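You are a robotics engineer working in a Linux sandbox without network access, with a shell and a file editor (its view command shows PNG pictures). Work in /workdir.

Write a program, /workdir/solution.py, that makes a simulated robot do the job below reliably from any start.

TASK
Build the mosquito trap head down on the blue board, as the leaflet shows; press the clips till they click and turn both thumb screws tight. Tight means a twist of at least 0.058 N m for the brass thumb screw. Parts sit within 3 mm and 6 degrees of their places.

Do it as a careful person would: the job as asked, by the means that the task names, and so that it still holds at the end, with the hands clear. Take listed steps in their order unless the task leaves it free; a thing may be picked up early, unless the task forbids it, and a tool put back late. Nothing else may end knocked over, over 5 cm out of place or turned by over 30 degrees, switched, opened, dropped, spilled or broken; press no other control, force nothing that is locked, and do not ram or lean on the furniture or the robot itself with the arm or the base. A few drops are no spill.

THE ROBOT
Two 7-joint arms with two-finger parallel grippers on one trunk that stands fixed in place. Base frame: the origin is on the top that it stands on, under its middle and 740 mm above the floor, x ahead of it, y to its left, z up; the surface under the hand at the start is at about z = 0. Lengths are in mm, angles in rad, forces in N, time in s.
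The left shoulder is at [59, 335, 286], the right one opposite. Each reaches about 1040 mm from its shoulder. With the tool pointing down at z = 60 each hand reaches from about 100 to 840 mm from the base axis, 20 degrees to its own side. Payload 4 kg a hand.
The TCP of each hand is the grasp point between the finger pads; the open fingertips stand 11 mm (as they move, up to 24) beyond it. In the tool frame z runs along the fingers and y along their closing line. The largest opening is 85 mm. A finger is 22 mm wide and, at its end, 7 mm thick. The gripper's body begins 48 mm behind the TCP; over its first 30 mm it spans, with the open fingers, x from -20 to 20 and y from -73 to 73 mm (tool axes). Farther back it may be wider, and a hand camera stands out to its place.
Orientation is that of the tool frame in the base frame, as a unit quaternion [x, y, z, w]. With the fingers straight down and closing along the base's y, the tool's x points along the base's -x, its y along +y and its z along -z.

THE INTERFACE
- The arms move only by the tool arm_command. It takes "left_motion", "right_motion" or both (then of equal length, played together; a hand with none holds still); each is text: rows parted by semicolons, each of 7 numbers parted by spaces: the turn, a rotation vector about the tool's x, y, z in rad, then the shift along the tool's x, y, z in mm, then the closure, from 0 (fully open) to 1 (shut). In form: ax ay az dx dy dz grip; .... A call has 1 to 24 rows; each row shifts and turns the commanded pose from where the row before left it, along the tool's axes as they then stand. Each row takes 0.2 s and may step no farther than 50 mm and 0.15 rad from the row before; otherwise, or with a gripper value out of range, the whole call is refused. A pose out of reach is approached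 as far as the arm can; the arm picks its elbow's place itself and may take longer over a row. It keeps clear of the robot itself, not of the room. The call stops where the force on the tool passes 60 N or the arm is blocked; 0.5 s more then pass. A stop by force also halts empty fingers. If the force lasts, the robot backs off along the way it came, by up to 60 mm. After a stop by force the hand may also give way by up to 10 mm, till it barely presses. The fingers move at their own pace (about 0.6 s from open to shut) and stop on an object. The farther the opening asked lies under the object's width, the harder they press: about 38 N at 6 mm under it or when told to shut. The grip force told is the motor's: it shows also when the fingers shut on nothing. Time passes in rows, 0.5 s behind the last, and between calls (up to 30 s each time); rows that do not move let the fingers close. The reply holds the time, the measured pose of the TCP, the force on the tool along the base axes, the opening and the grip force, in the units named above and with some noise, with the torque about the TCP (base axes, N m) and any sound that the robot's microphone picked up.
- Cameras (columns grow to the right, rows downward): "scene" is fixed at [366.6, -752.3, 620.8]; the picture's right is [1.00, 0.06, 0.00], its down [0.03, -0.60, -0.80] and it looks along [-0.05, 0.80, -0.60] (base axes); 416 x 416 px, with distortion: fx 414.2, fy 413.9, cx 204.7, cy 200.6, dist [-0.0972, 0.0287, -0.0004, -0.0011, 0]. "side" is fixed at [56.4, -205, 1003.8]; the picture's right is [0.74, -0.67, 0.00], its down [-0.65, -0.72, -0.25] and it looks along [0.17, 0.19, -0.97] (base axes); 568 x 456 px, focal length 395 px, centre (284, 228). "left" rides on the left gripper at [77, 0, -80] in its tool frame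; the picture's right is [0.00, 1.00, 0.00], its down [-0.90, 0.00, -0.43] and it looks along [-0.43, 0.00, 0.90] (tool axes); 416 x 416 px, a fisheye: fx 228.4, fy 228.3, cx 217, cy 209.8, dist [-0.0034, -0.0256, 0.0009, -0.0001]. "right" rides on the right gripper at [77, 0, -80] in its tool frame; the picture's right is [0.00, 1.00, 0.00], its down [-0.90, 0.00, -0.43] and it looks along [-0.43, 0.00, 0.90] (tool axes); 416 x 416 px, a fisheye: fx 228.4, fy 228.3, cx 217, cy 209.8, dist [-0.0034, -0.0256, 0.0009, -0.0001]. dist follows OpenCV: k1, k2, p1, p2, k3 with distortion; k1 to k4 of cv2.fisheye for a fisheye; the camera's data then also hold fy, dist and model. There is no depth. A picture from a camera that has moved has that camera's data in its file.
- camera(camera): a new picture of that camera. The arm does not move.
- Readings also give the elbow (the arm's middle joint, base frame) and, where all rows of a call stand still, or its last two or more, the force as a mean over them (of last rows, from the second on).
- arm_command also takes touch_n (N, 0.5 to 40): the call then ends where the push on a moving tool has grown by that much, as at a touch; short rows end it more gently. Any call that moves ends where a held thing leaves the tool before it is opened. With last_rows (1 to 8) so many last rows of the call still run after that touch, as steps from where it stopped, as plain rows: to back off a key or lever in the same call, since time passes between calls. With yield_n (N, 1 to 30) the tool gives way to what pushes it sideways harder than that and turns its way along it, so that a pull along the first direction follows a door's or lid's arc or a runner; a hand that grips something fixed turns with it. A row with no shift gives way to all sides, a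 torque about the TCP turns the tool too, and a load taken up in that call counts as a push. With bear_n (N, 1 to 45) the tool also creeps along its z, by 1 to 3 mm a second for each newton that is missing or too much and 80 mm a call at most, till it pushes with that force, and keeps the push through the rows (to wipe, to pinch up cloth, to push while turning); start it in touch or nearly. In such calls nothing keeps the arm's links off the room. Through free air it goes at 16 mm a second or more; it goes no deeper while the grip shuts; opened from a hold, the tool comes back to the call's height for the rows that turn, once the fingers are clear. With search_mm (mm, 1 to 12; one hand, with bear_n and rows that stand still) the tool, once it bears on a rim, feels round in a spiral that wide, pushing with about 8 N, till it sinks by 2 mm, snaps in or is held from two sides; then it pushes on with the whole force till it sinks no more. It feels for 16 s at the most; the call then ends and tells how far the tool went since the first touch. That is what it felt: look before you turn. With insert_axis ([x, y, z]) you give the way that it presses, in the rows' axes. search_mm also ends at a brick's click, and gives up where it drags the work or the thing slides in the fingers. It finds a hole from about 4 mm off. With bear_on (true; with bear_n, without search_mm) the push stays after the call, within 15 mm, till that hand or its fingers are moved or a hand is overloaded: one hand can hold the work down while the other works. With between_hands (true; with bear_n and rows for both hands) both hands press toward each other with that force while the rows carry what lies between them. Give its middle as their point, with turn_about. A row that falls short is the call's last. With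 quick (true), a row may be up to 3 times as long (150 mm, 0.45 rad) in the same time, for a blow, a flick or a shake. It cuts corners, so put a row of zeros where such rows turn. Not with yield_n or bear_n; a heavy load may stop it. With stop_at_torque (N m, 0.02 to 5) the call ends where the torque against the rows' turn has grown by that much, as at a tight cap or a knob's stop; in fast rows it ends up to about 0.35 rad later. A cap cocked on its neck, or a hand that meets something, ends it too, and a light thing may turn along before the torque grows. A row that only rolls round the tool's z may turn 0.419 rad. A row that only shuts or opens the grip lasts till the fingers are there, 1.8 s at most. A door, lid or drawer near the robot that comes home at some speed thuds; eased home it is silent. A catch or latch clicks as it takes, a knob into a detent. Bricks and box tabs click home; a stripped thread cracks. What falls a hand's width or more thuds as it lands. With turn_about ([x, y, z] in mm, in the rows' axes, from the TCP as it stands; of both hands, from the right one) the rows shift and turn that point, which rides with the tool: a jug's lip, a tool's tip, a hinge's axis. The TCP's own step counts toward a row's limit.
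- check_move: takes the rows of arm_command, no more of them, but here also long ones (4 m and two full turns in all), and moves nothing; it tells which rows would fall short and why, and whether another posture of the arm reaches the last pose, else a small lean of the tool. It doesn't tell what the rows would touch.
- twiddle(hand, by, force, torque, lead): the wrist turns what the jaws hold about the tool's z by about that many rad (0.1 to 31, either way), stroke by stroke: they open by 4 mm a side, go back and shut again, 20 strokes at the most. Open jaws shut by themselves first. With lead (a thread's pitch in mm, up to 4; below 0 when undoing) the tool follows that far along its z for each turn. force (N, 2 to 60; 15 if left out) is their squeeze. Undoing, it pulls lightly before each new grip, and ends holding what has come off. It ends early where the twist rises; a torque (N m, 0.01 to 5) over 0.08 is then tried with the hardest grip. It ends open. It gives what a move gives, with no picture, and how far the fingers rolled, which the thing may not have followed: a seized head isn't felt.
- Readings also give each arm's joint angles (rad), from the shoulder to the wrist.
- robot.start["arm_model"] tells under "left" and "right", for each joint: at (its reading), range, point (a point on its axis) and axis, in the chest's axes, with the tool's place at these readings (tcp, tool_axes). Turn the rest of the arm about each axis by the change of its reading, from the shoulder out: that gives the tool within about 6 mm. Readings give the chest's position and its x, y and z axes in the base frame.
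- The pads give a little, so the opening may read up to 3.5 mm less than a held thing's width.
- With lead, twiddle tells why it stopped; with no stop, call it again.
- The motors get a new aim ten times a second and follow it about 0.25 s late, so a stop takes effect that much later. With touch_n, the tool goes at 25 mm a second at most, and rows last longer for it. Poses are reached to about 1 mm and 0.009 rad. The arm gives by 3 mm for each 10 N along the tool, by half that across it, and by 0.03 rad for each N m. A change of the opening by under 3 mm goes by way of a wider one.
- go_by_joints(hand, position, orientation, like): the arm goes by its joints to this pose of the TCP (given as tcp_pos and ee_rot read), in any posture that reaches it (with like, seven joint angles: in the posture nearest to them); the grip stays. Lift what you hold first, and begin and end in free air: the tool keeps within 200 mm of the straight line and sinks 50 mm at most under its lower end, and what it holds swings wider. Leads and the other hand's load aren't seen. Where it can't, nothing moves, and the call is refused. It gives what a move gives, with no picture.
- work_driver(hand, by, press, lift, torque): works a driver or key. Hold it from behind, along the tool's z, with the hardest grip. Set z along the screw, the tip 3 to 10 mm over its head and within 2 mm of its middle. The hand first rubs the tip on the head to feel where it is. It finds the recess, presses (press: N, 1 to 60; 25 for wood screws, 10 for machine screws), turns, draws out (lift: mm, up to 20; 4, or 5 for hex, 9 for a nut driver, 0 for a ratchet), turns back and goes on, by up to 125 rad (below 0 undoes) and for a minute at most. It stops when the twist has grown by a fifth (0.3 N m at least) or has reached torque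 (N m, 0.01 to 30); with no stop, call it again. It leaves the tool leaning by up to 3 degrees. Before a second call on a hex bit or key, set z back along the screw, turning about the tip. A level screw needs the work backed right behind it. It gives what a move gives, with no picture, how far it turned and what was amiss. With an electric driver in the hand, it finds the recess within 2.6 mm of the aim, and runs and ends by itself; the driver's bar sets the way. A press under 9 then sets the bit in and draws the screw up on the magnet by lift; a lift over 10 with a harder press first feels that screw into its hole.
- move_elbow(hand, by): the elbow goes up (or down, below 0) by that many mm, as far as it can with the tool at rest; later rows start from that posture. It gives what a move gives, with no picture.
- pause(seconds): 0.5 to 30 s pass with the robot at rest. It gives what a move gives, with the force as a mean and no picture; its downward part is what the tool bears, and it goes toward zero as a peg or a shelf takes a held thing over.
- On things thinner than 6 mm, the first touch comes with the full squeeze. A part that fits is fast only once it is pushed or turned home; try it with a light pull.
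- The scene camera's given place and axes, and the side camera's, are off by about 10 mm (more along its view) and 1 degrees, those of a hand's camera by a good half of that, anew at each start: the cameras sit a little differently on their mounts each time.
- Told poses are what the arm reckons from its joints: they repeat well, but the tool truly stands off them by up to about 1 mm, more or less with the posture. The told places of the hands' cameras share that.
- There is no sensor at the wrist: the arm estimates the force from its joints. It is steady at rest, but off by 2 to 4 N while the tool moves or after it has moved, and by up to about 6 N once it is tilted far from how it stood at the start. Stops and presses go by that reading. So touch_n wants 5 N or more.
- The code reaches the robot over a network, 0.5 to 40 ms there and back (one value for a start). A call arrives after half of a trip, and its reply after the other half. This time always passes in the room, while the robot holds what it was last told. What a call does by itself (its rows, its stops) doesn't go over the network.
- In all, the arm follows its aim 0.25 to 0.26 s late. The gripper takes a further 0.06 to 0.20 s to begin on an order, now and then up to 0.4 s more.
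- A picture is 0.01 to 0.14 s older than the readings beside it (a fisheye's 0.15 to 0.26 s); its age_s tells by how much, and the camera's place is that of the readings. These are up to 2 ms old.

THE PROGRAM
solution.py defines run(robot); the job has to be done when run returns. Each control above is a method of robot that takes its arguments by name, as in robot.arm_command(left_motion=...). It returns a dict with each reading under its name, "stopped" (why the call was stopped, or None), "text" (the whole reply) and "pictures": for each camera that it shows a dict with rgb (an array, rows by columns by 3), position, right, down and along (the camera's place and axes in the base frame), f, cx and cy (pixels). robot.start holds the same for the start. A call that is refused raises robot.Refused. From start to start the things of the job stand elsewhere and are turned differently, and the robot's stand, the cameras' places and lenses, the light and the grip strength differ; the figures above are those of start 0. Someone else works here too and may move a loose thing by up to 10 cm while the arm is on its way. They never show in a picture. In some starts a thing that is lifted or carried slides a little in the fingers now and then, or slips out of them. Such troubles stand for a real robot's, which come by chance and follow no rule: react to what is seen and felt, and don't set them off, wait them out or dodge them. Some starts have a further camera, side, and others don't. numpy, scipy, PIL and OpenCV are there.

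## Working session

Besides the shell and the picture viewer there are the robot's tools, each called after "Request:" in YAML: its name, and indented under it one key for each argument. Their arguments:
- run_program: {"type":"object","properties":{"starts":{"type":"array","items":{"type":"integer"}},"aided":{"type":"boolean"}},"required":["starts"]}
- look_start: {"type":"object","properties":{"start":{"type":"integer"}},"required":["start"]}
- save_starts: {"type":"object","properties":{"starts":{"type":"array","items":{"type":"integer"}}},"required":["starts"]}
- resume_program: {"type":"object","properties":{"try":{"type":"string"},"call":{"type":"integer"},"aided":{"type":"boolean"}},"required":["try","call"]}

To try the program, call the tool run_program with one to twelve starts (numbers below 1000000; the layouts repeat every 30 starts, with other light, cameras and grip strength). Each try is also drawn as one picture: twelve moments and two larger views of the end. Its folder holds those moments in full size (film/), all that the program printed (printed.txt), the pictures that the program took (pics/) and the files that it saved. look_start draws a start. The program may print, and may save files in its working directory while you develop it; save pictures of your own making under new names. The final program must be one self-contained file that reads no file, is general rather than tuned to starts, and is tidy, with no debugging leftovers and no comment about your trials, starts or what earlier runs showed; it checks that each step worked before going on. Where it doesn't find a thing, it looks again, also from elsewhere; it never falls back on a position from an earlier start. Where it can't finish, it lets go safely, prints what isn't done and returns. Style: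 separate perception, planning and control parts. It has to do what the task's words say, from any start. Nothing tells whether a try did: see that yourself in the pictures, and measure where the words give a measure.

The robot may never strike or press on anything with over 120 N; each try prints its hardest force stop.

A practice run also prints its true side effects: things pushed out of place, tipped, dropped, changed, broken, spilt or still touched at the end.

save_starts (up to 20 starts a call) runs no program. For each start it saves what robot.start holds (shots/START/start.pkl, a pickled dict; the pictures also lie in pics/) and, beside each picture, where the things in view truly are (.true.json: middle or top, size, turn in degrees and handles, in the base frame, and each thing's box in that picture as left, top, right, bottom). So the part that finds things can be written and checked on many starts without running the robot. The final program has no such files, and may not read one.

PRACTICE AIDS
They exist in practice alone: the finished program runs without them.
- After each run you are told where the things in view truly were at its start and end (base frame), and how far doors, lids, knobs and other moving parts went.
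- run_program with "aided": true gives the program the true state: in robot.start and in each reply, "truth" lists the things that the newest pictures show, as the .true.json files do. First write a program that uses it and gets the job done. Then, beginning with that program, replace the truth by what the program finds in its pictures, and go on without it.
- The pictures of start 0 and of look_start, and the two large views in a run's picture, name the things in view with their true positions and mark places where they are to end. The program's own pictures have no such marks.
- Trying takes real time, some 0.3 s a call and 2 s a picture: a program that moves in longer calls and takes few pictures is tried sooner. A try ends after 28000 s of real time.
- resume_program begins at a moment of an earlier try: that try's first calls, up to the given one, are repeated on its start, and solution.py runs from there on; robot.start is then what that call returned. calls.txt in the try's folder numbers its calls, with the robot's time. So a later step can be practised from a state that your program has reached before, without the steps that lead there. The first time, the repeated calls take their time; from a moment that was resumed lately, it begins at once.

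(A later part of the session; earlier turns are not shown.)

```bash
cd /workdir; cat src/a_geometry.py src/b_models.py
```

```text
"""Builds the mosquito trap head down on the blue board.

The file has four parts: the models of the trap and the gripper, perception (finding and
measuring the models in the hand cameras' pictures), planning (grasps and routes) and control
(the arms and the steps of the job). Lengths are in mm; poses are 4 x 4 matrices.
"""
import re
from contextlib import suppress
from copy import copy
from dataclasses import dataclass, replace
from functools import cached_property
from itertools import islice, product
from operator import itemgetter

import cv2
import numpy as np
from scipy.spatial.transform import Rotation


# ======================================================================================
# Geometry
# ======================================================================================

def pose(x=0.0, y=0.0, z=0.0, yaw=0.0, pitch=0.0, roll=0.0):
    """A pose from a place and turns (degrees) about z, then y, then x."""
    matrix = np.eye(4)
    matrix[:3, :3] = Rotation.from_euler("ZYX", [yaw, pitch, roll], degrees=True).as_matrix()
    matrix[:3, 3] = x, y, z
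    return matrix


def nudge(steps):
    """The poses of small steps, each a shift and a rotation vector in degrees."""
    steps = np.asarray(steps, float)
    matrices = np.tile(np.eye(4), (*steps.shape[:-1], 1, 1))
    matrices[..., :3, :3] = Rotation.from_rotvec(np.radians(steps[..., 3:])).as_matrix()
    matrices[..., :3, 3] = steps[..., :3]
    return matrices


def apply(matrix, points):
    return np.asarray(points, float) @ matrix[:3, :3].T + matrix[:3, 3]


def within(matrix, points):
    """The points as seen in a pose's own frame."""
    return (np.asarray(points, float) - matrix[:3, 3]) @ matrix[:3, :3]


def length(vectors):
    return np.linalg.norm(vectors, axis=-1)


def unit(vectors):
    return vectors / (length(vectors)[..., None] + 1e-9)


def yaw_of(matrix):
    return np.degrees(np.arctan2(matrix[..., 1, 0], matrix[..., 0, 0]))


def tilt_of(matrix):
    return np.degrees(np.arccos(np.clip(matrix[2, 2], -1, 1)))


def wrap(angle, period=360):
    return (angle + period / 2) % period - period / 2


inverse = np.linalg.inv


def round_(radius):
    """The section of a round thing."""
    return radius, radius, radius


def outside(section, points):
    """Signed distance of points in the plane from a rounded rectangle."""
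    section = np.asarray(section)
    over = np.abs(points) - section[..., :2] + section[..., 2:]
    return length(np.maximum(over, 0)) + np.minimum(over.max(-1), 0) - section[..., 2]


def contour(section, spacing, turn=30):
    """Points round a rounded rectangle and their outward normals."""
    hx, hy, radius = section
    points, normals = [], []
    count = max(round(90 / turn), round(radius * np.pi / 2 / spacing))
    for k, (depth, width) in enumerate([(hx, hy), (hy, hx)] * 2):
        out = np.array([np.cos(k * np.pi / 2), np.sin(k * np.pi / 2)])
        along = np.array([-out[1], out[0]])
        flat = round(2 * (width - radius) / spacing)
        for share in (np.arange(flat) + 0.5) / max(flat, 1) * 2 - 1:
            points.append(out * depth + along * share * (width - radius))
            normals.append(out)
        for angle in (np.arange(count) + 0.5) / count * np.pi / 2:
            normal = out * np.cos(angle) + along * np.sin(angle)
            points.append(out * (depth - radius) + along * (width - radius) + normal * radius)
            normals.append(normal)
    return np.array(points), np.array(normals)


def lifted(points, z):
    """Points of the plane at a height."""
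    return np.column_stack([points, np.full(len(points), z)])


@dataclass(frozen=True)
class Solid:
    """An upright prism on a rounded rectangle, which may be hollow or narrow upward."""
    section: tuple                      # half length, half width, corner radius
    heights: tuple
    paint: str = ""
    at: tuple = (0.0, 0.0)
    bore: tuple = None                  # the section of a hole right through it
    top: tuple = None                   # the section at its top, where that differs
    domed: bool = False
    edges: str = "top bottom side"      # those that show in pictures

    def level(self, section, share):
        """The section, or the bore, at a share of the height."""
        change = np.subtract(self.top or self.section, self.section)
        return section + change * np.asarray(share)[..., None] ** (3 if self.domed else 1)

    def ends(self):
        """Points round its bottom and its top."""
        return np.vstack([lifted(contour(self.level(self.section, share), 25, 45)[0] + self.at, z)
                          for share, z in enumerate(self.heights)])

    def rims(self, spacing):
        """Points on its level edges, with their tangents."""
        rims = []
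        for share, name in enumerate(("bottom", "top")):
            for section in (self.section, self.bore):
                if section and name in self.edges:
                    points, normals = contour(self.level(section, share), spacing,
                                              30 if section[2] > 1 else 360)
                    rims.append(np.hstack([lifted(points + self.at, self.heights[share]),
                                           lifted(normals[:, ::-1] * [-1, 1], 0)]))
        return rims

    def sides(self, spacing):
        """Points round its wall, with their normals."""
        low, high = self.heights
        count = max(1, round((high - low) / spacing)) if "side" in self.edges else 0
        sides = []
        for share in (np.arange(count) + 0.5) / max(count, 1):
            points, normals = contour(self.level(self.section, share), np.inf, 7)
            above = contour(self.level(self.section, share + 0.01), np.inf, 7)[0]
            slope = ((points - above) * normals).sum(1) / (0.01 * (high - low))
            sides.append(np.hstack([lifted(points + self.at, low + share * (high - low)),
                                    unit(lifted(normals, slope))]))
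        return sides

    def spots(self, spacing):
        """Points well inside its faces."""
        low, high = self.heights
        spots = []
        for share, scale in ((0, 0.45), (0, 0.8), (0.5, 1), (1, 0.8), (1, 0.45)):
            points = contour(self.level(self.section, share), 3 * spacing, 45)[0] * scale
            if self.bore and scale < 1:
                points = points[outside(self.bore, points) > 2]
            if scale < 1 or high - low > 5:
                spots.append(lifted(points + self.at, low + share * (high - low)))
        if self.bore:
            spots.append(lifted(contour(self.level(self.bore, 0.6), 3 * spacing, 45)[0] + self.at,
                                low + 0.6 * (high - low)))
        return np.vstack(spots)

    def distance(self, points, hollow):
        """How far the points lie outside it."""
        low, high = self.heights
        flat, z = points[:, :2] - self.at, points[:, 2]
        shares = np.clip((z - low) / (high - low), 0, 1)
        sideways = outside(self.level(self.section, shares), flat)
        if self.bore:
            in_bore = -outside(self.level(self.bore, shares), flat)
            sideways = np.where(hollow, np.maximum(sideways, in_bore), sideways)
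        return np.maximum(sideways, np.maximum(low - z, z - high))

    def hides(self, points, eye):
        """Which of the points it hides from the eye."""
        low, high = self.heights
        middle = np.array([*self.at, (low + high) / 2])
        half = np.array([*self.section[:2], (high - low) / 2]) - 0.1
        rays = eye - points + 1e-9
        ends = (middle - half - points) / rays, (middle + half - points) / rays
        enter, leave = np.maximum(np.minimum(*ends).max(1), 0), np.maximum(*ends).min(1)
        met = enter < leave
        if met.any():
            along = np.linspace(enter[met], leave[met], 7, axis=1)[..., None]
            path = points[met, None] + along * rays[met, None] - middle
            shares = path[..., 2] / (high - low) + 0.5
            hit = outside(self.level(self.section, shares), path[..., :2]).min(1) < -0.3
            if self.bore:
                hit &= outside(self.level(self.bore, shares), path[..., :2]).max(1) > 0.3
            met[met] = hit
        return met


class Shape:
    """A rigid thing: its solids with their poses, and samples of its rims, sides and faces.

    Rims are points with tangents, sides points with normals, spots points with a paint.
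    """

    def __init__(self, *solids, lines=(), spacing=4.0):
        self.solids = [(solid, np.eye(4)) for solid in solids]
        rims, sides, spots, paints = [np.zeros((0, 6))], [np.zeros((0, 6))], [np.zeros((0, 3))], []
        for line in lines:
            for start, end in zip(line, line[1:]):
                shares = np.linspace(0.2, 0.8, 3 + int(length(end - start) / spacing))
                rims += [[*(start + share * (end - start)), *unit(end - start)] for share in shares]
        for solid in solids:
            rims += solid.rims(spacing)
            sides += solid.sides(spacing)
            if solid.paint:
                spots.append(solid.spots(spacing))
                paints += [solid.paint] * len(spots[-1])
        self.rims, self.sides, self.spots = map(np.vstack, (rims, sides, spots))
        self.paints = np.array(paints, str)

    @classmethod
    def joined(cls, *things):
        """One shape made of several, each given with its pose."""
        whole = cls()
        for shape, where in things:
            whole.solids += [(solid, where @ own) for solid, own in shape.solids]
            for name in ("rims", "sides"):
                points, vectors = np.hsplit(getattr(shape, name), 2)
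                placed = np.hstack([apply(where, points), vectors @ where[:3, :3].T])
                setattr(whole, name, np.vstack([getattr(whole, name), placed]))
            whole.spots = np.vstack([whole.spots, apply(where, shape.spots)])
            whole.paints = np.concatenate([whole.paints, shape.paints])
        return whole

    @cached_property
    def hull(self):
        """Points round the ends of all its solids."""
        return np.vstack([apply(where, solid.ends()) for solid, where in self.solids])

    def hides(self, points, eye):
        """Which of the points the shape hides from the eye (all in the shape's frame)."""
        hidden = np.zeros(len(points), bool)
        for solid, where in self.solids:
            hidden[~hidden] = solid.hides(within(where, points[~hidden]), within(where, eye))
        return hidden

    def distance(self, points, hollow=True):
        """How far the points lie outside the shape; for each its holes count as open or filled."""
        return np.min([solid.distance(within(where, points), hollow)
                       for solid, where in self.solids], axis=0)

    def edges(self, eye):
        """Points on the rims and on the outline seen from the eye, with their tangents."""
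        sight = unit(eye - self.sides[:, :3])
        grazed = np.abs((sight * self.sides[:, 3:]).sum(1)) < 0.061
        tangents = unit(np.cross(self.sides[grazed, 3:], sight[grazed]))
        return (np.vstack([self.rims[:, :3], self.sides[grazed, :3]]),
                np.vstack([self.rims[:, 3:], tangents]))


# ======================================================================================
# The trap's parts and the gripper
# ======================================================================================

SQUARE = (55, 55, 18)
SQUARE_BORE = (52.5, 52.5, 15.5)
MIDDLE = ((0, 0),)
SCREW_HOLES = ((-41, -41), (41, 41))
STUDS = ((-37, -37), (-37, 37), (37, -37), (37, 37))
SOCKETS = ((0, -46), (0, 46))

HEAD = Shape(
    Solid(SQUARE, (0, 4), edges=""),
    Solid(SQUARE, (4, 24), bore=round_(31.6), edges=""),
    Solid(round_(36.8), (23, 24), bore=round_(31.6), edges="top"),
    Solid(SQUARE, (24, 28.7), "white", bore=round_(36.8), edges="top"),
    *[Solid((25, 4, 1), (28.7, 39), at=at, top=(23, 3.5, 1), edges="top") for at in SOCKETS])
CELL_AXIS = pose(y=0.5, z=9, roll=90)
CELL = Shape.joined((Shape(
    Solid(round_(9), (-17, 10.7), edges="bottom side"),
    Solid(round_(9), (10.7, 16.6), "red"),
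    Solid(round_(3.6), (16.6, 17.6), edges="top"), spacing=2.5), CELL_AXIS))
DISC = Shape(
    Solid(round_(36), (0, 1.7), "green", bore=round_(22), edges=""),
    Solid(round_(36), (0, 1.7), edges="top"),
    Solid(round_(19.2), (1.7, 6.7), bore=round_(16.3), edges="top"),
    Solid(round_(10.6), (1.7, 20), edges="top"))
DOME = Shape(
    Solid(round_(22), (0, 11.7), "purple", edges="bottom side"),
    Solid(round_(22), (11.7, 21.4), "purple", top=round_(19.1), domed=True, edges="top side"),
    Solid(round_(19.1), (21.4, 26), "purple", top=round_(6), edges=""), spacing=2.5)
POST = Shape(
    Solid((30, 7, 3), (0, 36), "white", bore=(27.2, 4.3, 0.5), top=(24, 7, 3)), spacing=3)
HOUSING = Shape(
    Solid(SQUARE, (8, 12.2), "white", edges="bottom"),
    Solid(SQUARE, (12.2, 38), "white", bore=SQUARE_BORE, edges="top side"),
    Solid(round_(24), (12, 12.2), edges="top"),
    *[Solid(round_(6), (12.2, 37), at=at, bore=round_(2.5), edges="top") for at in SCREW_HOLES],
    *[Solid((27, 4, 1), (0, 8), at=at, edges="") for at in SOCKETS])
FAN = Shape(
    Solid((25, 25, 3), (0, 1), edges="bottom"),
    Solid((25, 25, 3), (0, 15), "black", bore=round_(23.7), edges="top side"),
    Solid(round_(9), (0, 15), "black", edges="top"), spacing=3)
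COVER = Shape(
    Solid((52, 52, 15), (4, 10), edges=""),
    Solid(SQUARE, (10, 12.4), "white", edges="top"),
    Solid(round_(27.3), (12.4, 37.5), top=round_(15), edges="bottom side"),
    Solid(round_(15), (37.5, 55.7), "white", edges="top side"),
    *[Solid(round_(2.5), (12, 12.4), at=at, edges="top") for at in SCREW_HOLES])
SCREW = Shape(
    Solid(round_(2), (0, 10.2), edges="bottom side"),
    Solid(round_(5.1), (10.2, 13), edges="bottom side"),
    Solid(round_(3.6), (13, 21), "brass", edges="side"),
    Solid(round_(6.9), (21, 34), "brass"), spacing=2)
CAGE = Shape(Solid(SQUARE, (0, 58), "grey", bore=SQUARE_BORE))
PLATE = Shape(
    Solid((52, 52, 15), (0, 5), edges=""),
    Solid(SQUARE, (5, 8), "white", edges="top"),
    Solid(round_(17.8), (8, 18.4), "white"),
    *[Solid(round_(2.3), (8, 12.8), at=at, edges="top side") for at in STUDS])
FOOT = Shape(
    Solid(round_(7.9), (0, 11.5), "black"),
    Solid(round_(7.9), (11.5, 13), "black", top=round_(6), edges=""), spacing=2)

WALL_PINCHES = ((0, -53.75, 0), (0, 53.75, 0), (-53.75, 0, 90), (53.75, 0, 90))
ROUND_PINCHES = tuple((0, 0, yaw) for yaw in range(0, 180, 15))


@dataclass(frozen=True)
class Toppled:
    """How a part lies, and is gripped, when it has fallen over."""
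    yaw: float                  # the tool's turn on it
    width: float                # between the pads
    depth: float                # from its axis to the side on which it lies
    low: float                  # the least height on it that the pads may reach


@dataclass(frozen=True, eq=False)
class Part:
    """A kind of part. Its frame is upright as in the trap, with the origin under its middle."""
    name: str
    shape: Shape
    size: tuple                 # half length, half width and height
    period: int                 # the least turn about z after which it is the same; 0 if round
    width: float = 0.0          # between the pads
    tip: float = 0.0            # height of the fingertips on it
    pinches: tuple = ROUND_PINCHES      # where the pads meet, and the tool's turn there
    count: int = 1              # how many the trap has
    raised: float = 0.0         # height over the board at which its holder keeps it
    entry: float = 16.0         # height over its seat from which it goes straight down
    gap: float = 2.5            # height over its seat at which it is let go
    slack: float = 2.5          # how far short of that it may stop and yet have gone in
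    spare: float = 14.0         # how far the fingers open to let it go
    clips: int = 1              # how many clicks it takes to fit it
    button: tuple = None        # where it is pressed
    force: float = 12.0         # the most that it is pressed with (N)
    toppled: Toppled = None     # for a part that may fall over

    @property
    def rests(self):
        """Its poses on a level surface: upright and, if it topples, upside down and on its side."""
        rests = [pose(z=self.raised)]
        if self.toppled:
            lying = pose(z=-self.size[2] / 2, yaw=-self.toppled.yaw)
            rests += [pose(z=self.size[2], roll=180), pose(z=self.toppled.depth, pitch=-90) @ lying]
        return rests

    def middle(self, where):
        return apply(where, (0, 0, self.size[2] / 2))

    def alike(self, where):
        """All poses in which it looks as it does in this one."""
        return [where @ pose(yaw=yaw) for yaw in range(0, 360, self.period or 15)]


PARTS = {part.name: part for part in (
    Part("head", HEAD, (55, 55, 39), 180),
    Part("cell", CELL, (9, 17, 18), 360, 18, 6, ((0, 0, 90),), entry=25, gap=5, spare=8,
         button=(0, 0, 18), force=15),
    Part("disc", DISC, (36, 36, 20), 0, 22, 9, button=(0, 0, 20.2)),
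    Part("dome", DOME, (22, 22, 26), 0, 44, 10, entry=28, button=(0, 0, 26)),
    Part("post", POST, (30, 7, 36), 180, 14, 23, ((0, 0, 0),), count=2, button=(0, 0, 36),
         force=10, toppled=Toppled(90, 55, 7, 11)),
    Part("housing", HOUSING, (55, 55, 38), 180, 2.5, 24, WALL_PINCHES, entry=20,
         button=(0, 0, 12.2)),
    Part("fan", FAN, (25, 25, 15), 90, 50, 5, ((0, 0, 0), (0, 0, 90)), entry=35, spare=8,
         clips=0, button=(0, 0, 15)),
    Part("cover", COVER, (55, 55, 56), 180, 30, 42, raised=2, gap=3, clips=0, button=(0, 0, 56)),
    Part("screw", SCREW, (7, 7, 34), 0, 14, 23, count=2, raised=2, entry=19, gap=4, slack=4.5,
         clips=0, button=(0, 0, 34), toppled=Toppled(0, 14, 6.9, 12)),
    Part("cage", CAGE, (55, 55, 58), 90, 2.5, 44, WALL_PINCHES, button=(0, -53.75, 58), force=11),
    Part("plate", PLATE, (55, 55, 19), 90, 36, 10.5, button=(0, 0, 19), force=14),
    Part("foot", FOOT, (8, 8, 13), 0, 16, 3.5, count=4, gap=3, button=(0, 0, 13), force=7,
         toppled=Toppled(0, 16, 7.9, -1.5)))}

# The leaflet's order, with each part's seat in the frame of the head.
SEATS = [(PARTS[name], pose(*at, z)) for name, z, places in (
    ("cell", 4.0, [(0, 0.5)]), ("disc", 24.1, MIDDLE), ("dome", 26.7, MIDDLE),
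    ("post", 28.8, SOCKETS), ("housing", 57.0, MIDDLE), ("fan", 69.2, MIDDLE),
    ("cover", 85.2, MIDDLE), ("screw", 88.0, SCREW_HOLES), ("cage", 97.8, MIDDLE),
    ("plate", 151.6, MIDDLE), ("foot", 159.6, STUDS)) for at in places]
PLUS_MARKS = np.array([(x, -25.5, 4) for x in (-13, 0, 13)])    # red, in the head's well
THREAD_PITCH, THREAD_TURNS = 0.8, 6

BOARD_TOP = 12.0
HOLDER_TOP = BOARD_TOP + 9      # of the wooden strips that hold some of the parts
PAD = 11.0                      # half the width of a finger
CAMERA_IN_TOOL = pose(77, 0, -80, pitch=-25.41) @ pose(yaw=90)


def fingertip(opening):
    """How far the fingertips stand beyond the TCP."""
    return np.sqrt(57.15 ** 2 - (opening / 2 - 4.9) ** 2) - 32.7


def gripper_body(opening):
    """The gripper's bulk in the tool frame."""
    tip, gap = fingertip(opening), opening / 2
    blocks = ((11.5, gap - 0.5, gap + 7.5, (tip - 38, tip - 1)),
              (8, gap + 6, gap + 16, (tip - 38, tip - 10)),
              (20, 0.75 * gap + 4, 75, (-70, tip - 42)))
    fingers = [Solid((half_x, (outer - inner) / 2, 0), heights, edges="",
                     at=(0, side * (inner + outer) / 2))
               for side in (-1, 1) for half_x, inner, outer, heights in blocks]
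    return Shape(Solid((13, 30, 0), (-100, -49), edges=""), *fingers)


def gripper_probes(opening):
    """Points all over the gripper and its camera, to test its clearance."""
    tip, gap = fingertip(opening), opening / 2
    blocks = (((-11, -5, 0, 5, 11), (gap, gap + 7), tip - np.arange(0, 38, 6)),
              ((-7, 0, 7), (gap + 14,), tip - np.arange(13, 38, 8)),
              ((-20, -7, 7, 20), np.arange(0, 74, 12), (-48, -70)),
              ((50, 75, 100), (0, 22), (-68, -95)),
              ((-45, 0, 45), (0, 45), (-100, -160, -220)))
    return np.array([(x, side * y, z) for xs, ys, zs in blocks
                     for x in xs for y in ys for z in zs for side in (-1, 1)], float)


def gripper_outline(opening):
    """The outline of the finger pads and of the palm, as the hand's camera sees it."""
    pad = np.array([(11, 6.5, -11.2), (11, 6.5, -3.2), (11, -0.9, -3.2), (-11, 0.2, 1.6),
                    (-11, -0.1, -37), (-11, 2.4, -37)]) + (0, opening / 2, fingertip(opening))
    palm = np.array([(12.7, 0, -51.8), (12.7, 7.5, -49.7), (12.7, 14.5, -49.7)])
    lines = pad, palm if opening > 55 else palm[:2]
    return Shape(lines=[line * (1, side, 1) for line in lines for side in (-1, 1)])
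```

```bash
cd /workdir; cat src/e_control.py src/f_job.py
```

```text
# ======================================================================================
# Control: the arms
# ======================================================================================

STROKE = 4.1            # rad; as far as the wrist turns a screw with one grip
TIGHT_TWIST = 0.12      # N m; twice what counts as tight, and well short of stripping the thread


class Trouble(Exception):
    """A step went wrong."""


class Blocked(Trouble):
    """The hand could not get to where it was sent."""


class Arm:
    """One arm with its gripper and camera. Rows are relative, so it keeps track of its aim."""

    def __init__(self, robot, name, sounds):
        self.robot, self.name, self.sounds = robot, name, sounds
        self.side = 1 if name == "left" else -1
        self.shoulder = np.add(robot.start["chest position"], (59, 335 * self.side, 0))
        self.reading = robot.start
        self.aim = self.pose
        self.closure = max(0.0, 1 - self.opening / 85)
        self.mount = CAMERA_IN_TOOL
        self.posture = None
        self.load = None        # the thing in its fingers, with its pose in the tool frame

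    @property
    def pose(self):
        matrix = pose(*self.reading[f"{self.name}_tcp_pos"])
        matrix[:3, :3] = Rotation.from_quat(self.reading[f"{self.name}_ee_rot"]).as_matrix()
        return matrix

    @property
    def opening(self):
        return self.reading[f"{self.name}_grip_width"]

    @property
    def push(self):
        """The upward force on the tool."""
        return self.reading[f"{self.name}_contact_force"][2]

    def probes(self):
        """Points on the gripper and on its load, in the tool frame."""
        probes = gripper_probes(max(self.opening, 85 * (1 - self.closure)))
        return np.vstack([probes, self.load.hull()]) if self.load else probes

    def call(self, control, **arguments):
        """Uses one of the robot's controls, and keeps its readings and what the clips did."""
        try:
            reply = getattr(self.robot, control)(**arguments)
        except self.robot.Refused as refusal:
            self.aim = self.pose
            raise Trouble(f"{control} was refused: {refusal}") from refusal
        for line in re.findall("^heard.*", reply["text"], re.MULTILINE):
            self.sounds.extend(re.findall("snap|pop", line))
        if f"{self.name}_tcp_pos" in reply:
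            self.reading = reply
        return reply

    def _motion(self, rows):
        text = "; ".join(" ".join(f"{value:.5f}" for value in row) for row in rows)
        return {f"{self.name}_motion": text}

    def _rows(self, poses, pace, turn=0.14):
        """The rows that lead from the present aim through the poses."""
        rows, aim = [], self.aim
        for goal in poses:
            spin = Rotation.from_matrix(aim[:3, :3].T @ goal[:3, :3]).as_rotvec()
            shift = goal[:3, 3] - aim[:3, 3]
            count = int(np.ceil(max(length(shift) / pace, length(spin) / turn) - 1e-6))
            for k in range(count):
                axes = aim[:3, :3] @ Rotation.from_rotvec(spin * k / count).as_matrix()
                rows.append([*spin / count, *axes.T @ shift / count, self.closure])
            aim = goal
        return rows

    def _play(self, rows, **options):
        """Plays rows. Returns whether they ended at a touch that was asked for."""
        for first in range(0, len(rows), 24):
            reply = self.call("arm_command", **self._motion(rows[first:first + 24]), **options)
            ended = reply["stopped"] or "out of reach" in reply["text"]
            if ended:
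                self.aim = self.pose
            if self.load and ("left the tool" in reply["text"]
                              or self.opening < 85 * (1 - self.closure) + 0.8):
                self.load = None
                raise Trouble("it slipped out of the fingers")
            if ended and "as much as was asked" not in reply["text"]:
                raise Blocked(f"the {self.name} arm fell short: {reply['stopped'] or 'too far'}")
            if ended:
                return True
        return False

    def move(self, *poses, pace=45.0, settle=0, **options):
        """Goes through poses at some mm a row, then stands still for some rows."""
        rows = self._rows(poses, pace) + [[0] * 6 + [self.closure]] * settle
        self.aim = poses[-1]
        touched = self._play(rows, **options)
        if settle and not touched:
            error = inverse(self.aim) @ self.pose
            spin = np.degrees(Rotation.from_matrix(error[:3, :3]).as_rotvec())
            self.aim = self.aim @ nudge([*0.4 * error[:3, 3], *0.5 * spin])
        return touched

    def rise(self, by, **options):
        return self.move(pose(z=by) @ self.aim, **options)

    def reaches(self, *poses):
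        """Whether the arm can follow a short list of poses."""
        line = [tool_of(angles) for ends in zip((self.aim, *poses), poses)
                for angles in line_between(*ends, 1000, 50)[1:]]
        reply = self.call("check_move", **self._motion(self._rows(line, 1000, 2)))
        return "short" not in reply["text"]

    def open_to(self, width):
        self.load = None
        closure = float(np.clip(1 - width / 85, 0, 1))
        if abs(closure - self.closure) > 1e-3:
            self.closure = closure
            self.move(self.aim, settle=1)

    def grip(self, width, load):
        """Shuts the fingers on a thing, which has to stop them at its width."""
        self.open_to(width - 10)
        if not -min(3.6, 0.6 * width) < self.opening - width < 2.5:
            raise Trouble(f"the fingers shut to {self.opening} mm on it")
        self.load = load

    def raise_elbow(self):
        """Takes up the posture in which the elbow keeps over the board."""
        self.call("move_elbow", hand=self.name, by=100)
        self.posture = list(self.reading[f"{self.name}_joint angles"])

    def is_contorted(self):
        """Whether the elbow or the shoulder has wandered far from the good posture."""
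        outward = self.side * (self.reading[f"{self.name}_elbow"][1] - self.shoulder[1])
        return outward > 125 or abs(self.reading[f"{self.name}_joint angles"][0]) > 2.2

    def straighten(self, tool):
        """Goes back into the good posture, at a pose in free air."""
        self.call("go_by_joints", hand=self.name, position=tool[:3, 3].tolist(), like=self.posture,
                  orientation=Rotation.from_matrix(tool[:3, :3]).as_quat().tolist())
        self.aim = self.pose

    def view_of(self, picture):
        return View(picture, self.pose[:3, 3], self.opening, self.mount)

    def look(self):
        return self.view_of(self.call("camera", camera=self.name)["pictures"][self.name])

    def calibrate_camera(self):
        """Measures how the camera sits on the tool; over other ground if the outline is unclear."""
        for shift in (0, -60, -60):
            self.move(pose(x=shift / 2, y=shift * self.side) @ self.aim, settle=2)
            views = []
            for opening in (30, 58, 85):
                self.open_to(opening)
                views.append(self.look())
            mount, support = calibrate(views)
            if support > 0.6:
                self.mount = mount
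                return
        raise Trouble(f"the {self.name} camera does not show its gripper")

    def press(self, most):
        """Sinks a millimetre at a time, till a clip is heard or the push reaches the limit."""
        rest, heard = self.push, len(self.sounds)
        for _ in range(18):
            self.rise(-1)
            if len(self.sounds) > heard or self.push - rest > most:
                return

    def stroke(self, width, sink):
        """Grips lightly, turns clockwise as far as the wrist goes, opens and turns back."""
        light, loose = 1 - (width - 2.5) / 85, 1 - (width + 8) / 85
        self.aim, self.closure = self.aim @ pose(z=sink), loose
        self._play([[0, 0, 0, 0, 0, sink, light]] + [[0, 0, STROKE / 10, 0, 0, 0, light]] * 10
                   + [[0, 0, 0, 0, 0, 0, loose]] + [[0, 0, -STROKE / 10, 0, 0, 0, loose]] * 10)

    def twist_tight(self):
        """Turns what is between the fingers a little further. Returns whether it has come tight."""
        reply = self.call("twiddle", hand=self.name, by=3, force=15, torque=TIGHT_TWIST,
                          lead=THREAD_PITCH)
        self.aim, self.closure = self.pose, 1 - self.opening / 85
        if "hold nothing" in reply["text"]:
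            raise Trouble("the screw is not between the fingers")
        return "rose to the torque" in reply["text"]


# ======================================================================================
# Control: the job
# ======================================================================================

ATTEMPTS = 6
FEELING = ((0, 0), (0, 1.2), (0, -1.2), (1.2, 0), (-1.2, 0))    # tried in turn where a part catches


class Builder:
    """Finds the parts and fits them one by one, checking each step."""

    def __init__(self, robot):
        self.robot = robot
        self.sounds = []            # what the clips have done since the last part was fitted
        arms = [Arm(robot, name, self.sounds) for name in ("left", "right")]
        self.arms = {arm.side: arm for arm in arms}
        self.scene = self.planner = None
        self.arm = None             # the arm at work; the other is parked
        self.gauge = None           # the arm whose camera last measured the trap
        self.is_retry = False       # whether the present part has been found anew after a mishap
        self.to_fit = [part.name for part, _ in SEATS]

    def build(self):
        """Fits all parts in the leaflet's order."""
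        self.survey()
        for part, seat in SEATS:
            thing = self.next_thing(part)
            view = self.install(thing, seat)
            self.sounds.clear()
            self.planner.shunned.clear()
            self.to_fit.pop(0)
            self.scene.join(thing, seat)
            self.gauge = self.arm if self.scene.place_trap(view) else None

    # ---- Getting about

    def travel(self, goal, pace=45.0, arm=None):
        arm = arm or self.arm
        route = self.planner.route(arm.aim, goal, arm.probes(), self.scene.others())
        arm.move(*route, pace=pace, settle=2)

    def park(self, arm):
        self.travel(self.planner.berth(arm.side), arm=arm)

    def use(self, side):
        """Puts an arm to work and the other out of its way."""
        if self.arm is not self.arms[side]:
            self.park(self.arms[-side])
            self.arm = self.arms[side]
        if self.arm.is_contorted():
            with suppress(Trouble):
                self.travel(self.planner.berth(side))
            self.arm.straighten(self.planner.berth(side))

    def take_turn(self, side):
        """Puts an arm to work on the trap, which it measures with its own camera."""
        self.use(side)
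        if self.gauge is not self.arm and not self.scene.is_covered():
            self.measure_trap()

    def let_go(self, opening):
        """Opens the working hand and lifts it clear."""
        self.arm.open_to(opening)
        self.arm.rise(36, pace=12)

    def withdraw(self):
        if self.planner:
            for arm in self.arms.values():
                with suppress(Trouble):
                    self.park(arm)

    # ---- Finding things

    def survey(self):
        """Finds the board, calibrates both cameras over it and lists what lies on it."""
        self.scene = scene = Scene(self.locate_board())
        self.planner = Planner({side: arm.shoulder for side, arm in self.arms.items()}, scene)
        (x, y), span = scene.board.mean(0), np.ptp(scene.board[:, 1])
        views = []
        for arm in self.arms.values():
            arm.move(tool_of([x + 55, y + 0.3 * span * arm.side, 220, 0, 0, 0]), settle=2)
            arm.raise_elbow()
            arm.calibrate_camera()
            views.append(arm.look())
        scene.take_stock(views)
        for part in PARTS.values():
            with suppress(Trouble):     # it is looked for again when its turn comes
                while len(scene.of_kind(part)) < part.count:
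                    self.discover(part)
        scene.trap = self.next_thing(PARTS["head"])
        scene.loose.remove(scene.trap)
        self.use(self.planner.side_of(self.next_thing(SEATS[0][0]).middle))
        view = self.measure_trap()
        scene.trap.pose = plus_end(view, scene.trap.pose)

    def locate_board(self):
        """Finds the board in the first pictures, or else from higher up."""
        arms = self.arms.values()
        board = find_board([arm.view_of(self.robot.start["pictures"][arm.name]) for arm in arms])
        if board is None:
            for arm in arms:
                arm.move(tool_of([400, 200 * arm.side, 350, 0, 0, 0]), settle=2)
            board = find_board([arm.look() for arm in arms])
        if board is None:
            raise Trouble("the blue board is not in sight")
        return board

    def look_from(self, tool, opening=85):
        self.travel(tool)
        self.arm.open_to(opening)
        view = self.arm.look()
        self.scene.note_holders(view)
        return view

    def hunt(self, thing, near, *hints):
        """Looks for a thing from several places, and closely wherever it seems to be."""
        hints, doubted, matches = (thing.pose, *hints), [], []
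        for place in self.planner.lookouts(near):
            self.use(self.planner.side_of(place))
            view = self.look_from(self.planner.viewpoint(self.arm.side, place, 180))
            proposed = self.scene.propose(view, thing, hints, doubted)
            if proposed is not None:
                seeming = Thing(thing.part, proposed)
                self.use(self.planner.side_of(seeming.middle))
                tools = self.planner.vantages(self.arm.side, seeming, self.scene.others(thing))
                views = [view, *map(self.look_from, tools)]
                found = self.scene.examine(views, thing, proposed, hints)
                if found.quality > SEEN:
                    matches.append(found)
                if found.quality > FOUND and found.sureness > SEEN:
                    break
                doubted.append(seeming.middle)
        if not matches:
            raise Trouble(f"the {thing.part.name} is nowhere to be seen")
        thing.pose = max(matches, key=lambda found: found.sureness).pose

    def discover(self, part):
        """Looks for one more thing of a kind and adds it to the scene."""
        thing = Thing(part, pose(*self.scene.board.mean(0), BOARD_TOP))
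        self.hunt(thing, thing.middle)
        self.scene.loose.append(thing)

    def next_thing(self, part):
        """A loose thing of a kind; it is looked for if none is known."""
        if not self.scene.of_kind(part):
            self.discover(part)
        return min(self.scene.of_kind(part), key=lambda thing: thing.middle @ (1, 0.1, 0))

    def look_at_trap(self, yaw=0):
        point = *self.scene.trap.pose[:2, 3], self.scene.top()
        return self.look_from(self.planner.over(self.arm.side, point, 69, yaw * self.arm.side), 70)

    def measure_trap(self):
        """Measures the trap from close by, if need be after a search. Returns the view used."""
        trap, side, view = self.scene.trap, self.arm.side, self.look_at_trap()
        if not self.scene.place_trap(view):
            yaw = yaw_of(trap.pose)
            self.hunt(trap, trap.middle)
            trap.pose = pose(*trap.pose[:3, 3], yaw + wrap(yaw_of(trap.pose) - yaw, 90))
            self.use(side)
            view = self.look_at_trap(30)
            if not self.scene.place_trap(view):
                raise Trouble("the trap cannot be measured")
        self.gauge = self.arm
        return view

    # ---- Fitting one part

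    def install(self, thing, seat):
        """Fits a thing, trying again where a step goes wrong. Returns a view of the result."""
        part = thing.part
        for attempt in range(ATTEMPTS):
            self.is_retry = attempt > 0
            try:
                if self.is_retry:
                    self.take_stock_again(thing, seat)
                if not self.is_caught(thing, seat):
                    self.bring(thing, seat)
                if part.name == "screw":
                    self.screw_in(part, seat)
                while self.clicks < part.clips:
                    self.click(part, seat)
                return self.inspect(part, seat)
            except Trouble as trouble:
                print(f"{part.name}: {trouble}")
                if isinstance(trouble, Blocked):
                    self.planner.shunned.append(self.arm.pose)
                with suppress(Trouble):
                    self.put_back(thing)
                with suppress(Trouble):
                    self.let_go(self.arm.opening + 10)
        raise Trouble(f"the {part.name} could not be fitted")

    @property
    def clicks(self):
        """How many more clips have snapped shut than sprung open since the last part was fitted."""
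        return self.sounds.count("snap") - self.sounds.count("pop")

    def is_caught(self, thing, seat):
        """Whether a clip or a thread holds the thing, so that it must not be picked up."""
        if thing.part.name == "screw":
            return thing.gap_to(self.scene.trap.pose @ seat) < 9
        return self.clicks > 0

    def take_stock_again(self, thing, seat):
        """Finds out where a mishap has left the thing and the trap."""
        if self.clicks <= 0:
            near = (thing.middle + self.arm.pose[:3, 3]) / 2
            self.hunt(thing, near, self.scene.trap.pose @ seat)
        self.gauge = None

    def bring(self, thing, seat):
        """Moves a thing into its seat, by way of a station if no grasp serves both places."""
        for _ in range(4):
            grasp = self.approach(thing, seat)
            self.pick(thing, grasp)
            self.set_down(thing, grasp)
            if not grasp.staged:
                return
        raise Trouble("it cannot be turned the right way up")

    def choose(self, thing, seat):
        """The best grasp that the arm can follow."""
        for grasp in self.planner.ways(thing, seat):
            self.take_turn(grasp.side)
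            pick, place = thing.pose @ grasp.tool, self.scene.trap.pose @ grasp.goal @ grasp.tool
            if self.arm.reaches(pose(z=APPROACH) @ pick, pick, pose(z=60) @ place, place):
                return grasp
        raise Trouble("no grasp of it is in reach")

    def approach(self, thing, seat):
        """Brings the open hand over a thing, till that is seen to lie still and to be free."""
        for _ in range(8):
            grasp, before = self.choose(thing, seat), thing.pose
            openings = grasp.opening, grasp.width
            tight = self.planner.snags(thing.pose @ grasp.tool, openings)
            self.arm.open_to(grasp.opening)
            view = self.look_from(pose(z=APPROACH) @ thing.pose @ grasp.tool, grasp.opening)
            if self.scene.check(view, thing):
                free = tight or not self.planner.snags(thing.pose @ grasp.tool, openings)
                if free and thing.gap_to(before) < 5:
                    return grasp
            else:
                self.hunt(thing, thing.middle)
        raise Trouble("it does not lie still")

    def pick(self, thing, grasp):
        """Comes down on a thing, looks exactly where it lies between the fingers, and lifts it."""
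        arm, goal = self.arm, thing.pose @ grasp.tool
        arm.move(pose(z=APPROACH - 12) @ goal, pace=12)
        if arm.move(goal, pace=5, settle=1, touch_n=8):
            if arm.pose[2, 3] > goal[2, 3] + 3:
                self.scene.note_obstacle(fingertips(arm.pose, arm.opening))
                raise Blocked("the fingers met something on the way down")
            arm.rise(2, settle=2)
        view = arm.look()
        found = appraise([view], thing.part, thing.pose, (2, 2, 0.3, 0.3, 0.3, 2))
        seen = found.quality > GLIMPSED and thing.gap_to(found.pose) < 4.5
        if not seen and not self.is_retry:      # else it is only hidden, and the grip will tell
            raise Trouble("it is not between the fingers")
        planned = inverse(grasp.tool)
        measured = inverse(view.tool) @ (found.pose if seen else thing.pose)
        x, _, z = apply(measured, grasp.pinch) - apply(planned, grasp.pinch)
        arm.grip(grasp.width, Thing(thing.part, pose(x, 0, z) @ planned))
        arm.rise(20, pace=8)

    def set_down(self, thing, grasp):
        """Carries the thing over its goal, lowers it gently and lets it go."""
        arm, trap, part, as_picked = self.arm, self.scene.trap, thing.part, self.arm.load
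        entry = part.entry - part.gap

        def at(height, offset=(0, 0)):
            return trap.pose @ pose(*offset, height) @ grasp.goal @ inverse(arm.load.pose)

        self.travel(at(entry), pace=35)
        for offset in FEELING:
            view = arm.look()
            arm.load = in_fingers(view, as_picked, grasp.pinch)
            beyond = view.among([Thing(part, view.tool @ arm.load.pose)])
            if not grasp.staged:
                self.scene.place_trap(beyond, (1.2, 1.2, 0.3, 0.2, 0.2, 0.7), least=0.5, points=130)
            arm.move(at(entry - 2, offset), at(10, offset), pace=6)
            arm.move(at(0, offset), pace=1.5, touch_n=5)
            if self.clicks or arm.pose[2, 3] < at(part.slack)[2, 3]:
                thing.pose = trap.pose @ pose(z=-STATION_GAP) @ grasp.goal
                self.let_go(grasp.width + part.spare)
                return
            arm.move(at(entry), pace=6, settle=2)
        raise Trouble("it does not go into its seat")

    def put_back(self, thing):
        """Takes what the hand holds back to where it was picked."""
        arm = self.arm
        if arm.load and not self.clicks:
            back = thing.pose @ inverse(arm.load.pose)
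            self.travel(pose(z=20) @ back, pace=35)
            arm.move(pose(z=1) @ back, pace=3, touch_n=5)

    def click(self, part, seat):
        """Presses the part with the shut fingertips till its clip, or one under it, clicks."""
        arm, trap, before = self.arm, self.scene.trap, self.clicks
        button = apply(trap.pose @ seat, part.button)
        start = self.planner.over(arm.side, button, fingertip(0) + part.gap + 2.5,
                                  wrap(yaw_of(trap.pose), 90))
        self.travel(pose(z=self.scene.top() + 10 - button[2]) @ start)
        arm.open_to(0)
        arm.move(start, pace=10, settle=2)
        arm.press(part.force)
        arm.rise(20, pace=10)
        if self.clicks <= before:
            raise Trouble("it does not click")

    def screw_in(self, part, seat):
        """Runs a screw down by long light strokes of the right wrist and then twists it tight."""
        self.take_turn(-1)
        arm, depth = self.arm, THREAD_PITCH * THREAD_TURNS
        grip = apply(self.scene.trap.pose @ seat, (0, 0, part.tip + depth + fingertip(part.width)))
        tool = tool_of([*grip, 0, 0, 0])
        arm.open_to(part.width + part.spare)
        self.travel(pose(z=20) @ tool)
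        arm.move(tool, pace=5, settle=1)
        strokes = int(2 * np.pi * THREAD_TURNS / STROKE)
        for _ in range(strokes):
            arm.stroke(part.width, depth / strokes)
        if not any(arm.twist_tight() for _ in range(8)):
            raise Trouble("it does not come tight")
        arm.rise(25, pace=10)

    def inspect(self, part, seat):
        """A view of the trap with the new part. One that has no clip has to be seen in its seat."""
        for yaw in (0, 30):
            view = self.look_at_trap(yaw)
            if part.clips or self.scene.is_seated(view, part, seat):
                return view
        raise Trouble("it does not sit in its seat")


def run(robot):
    """Builds the trap, says how far it got and parks both hands."""
    builder = Builder(robot)
    try:
        builder.build()
    except Trouble as trouble:
        print(f"Not finished: {trouble}. Still to fit: {', '.join(builder.to_fit)}.")
    else:
        print("The trap is built.")
    builder.withdraw()
```

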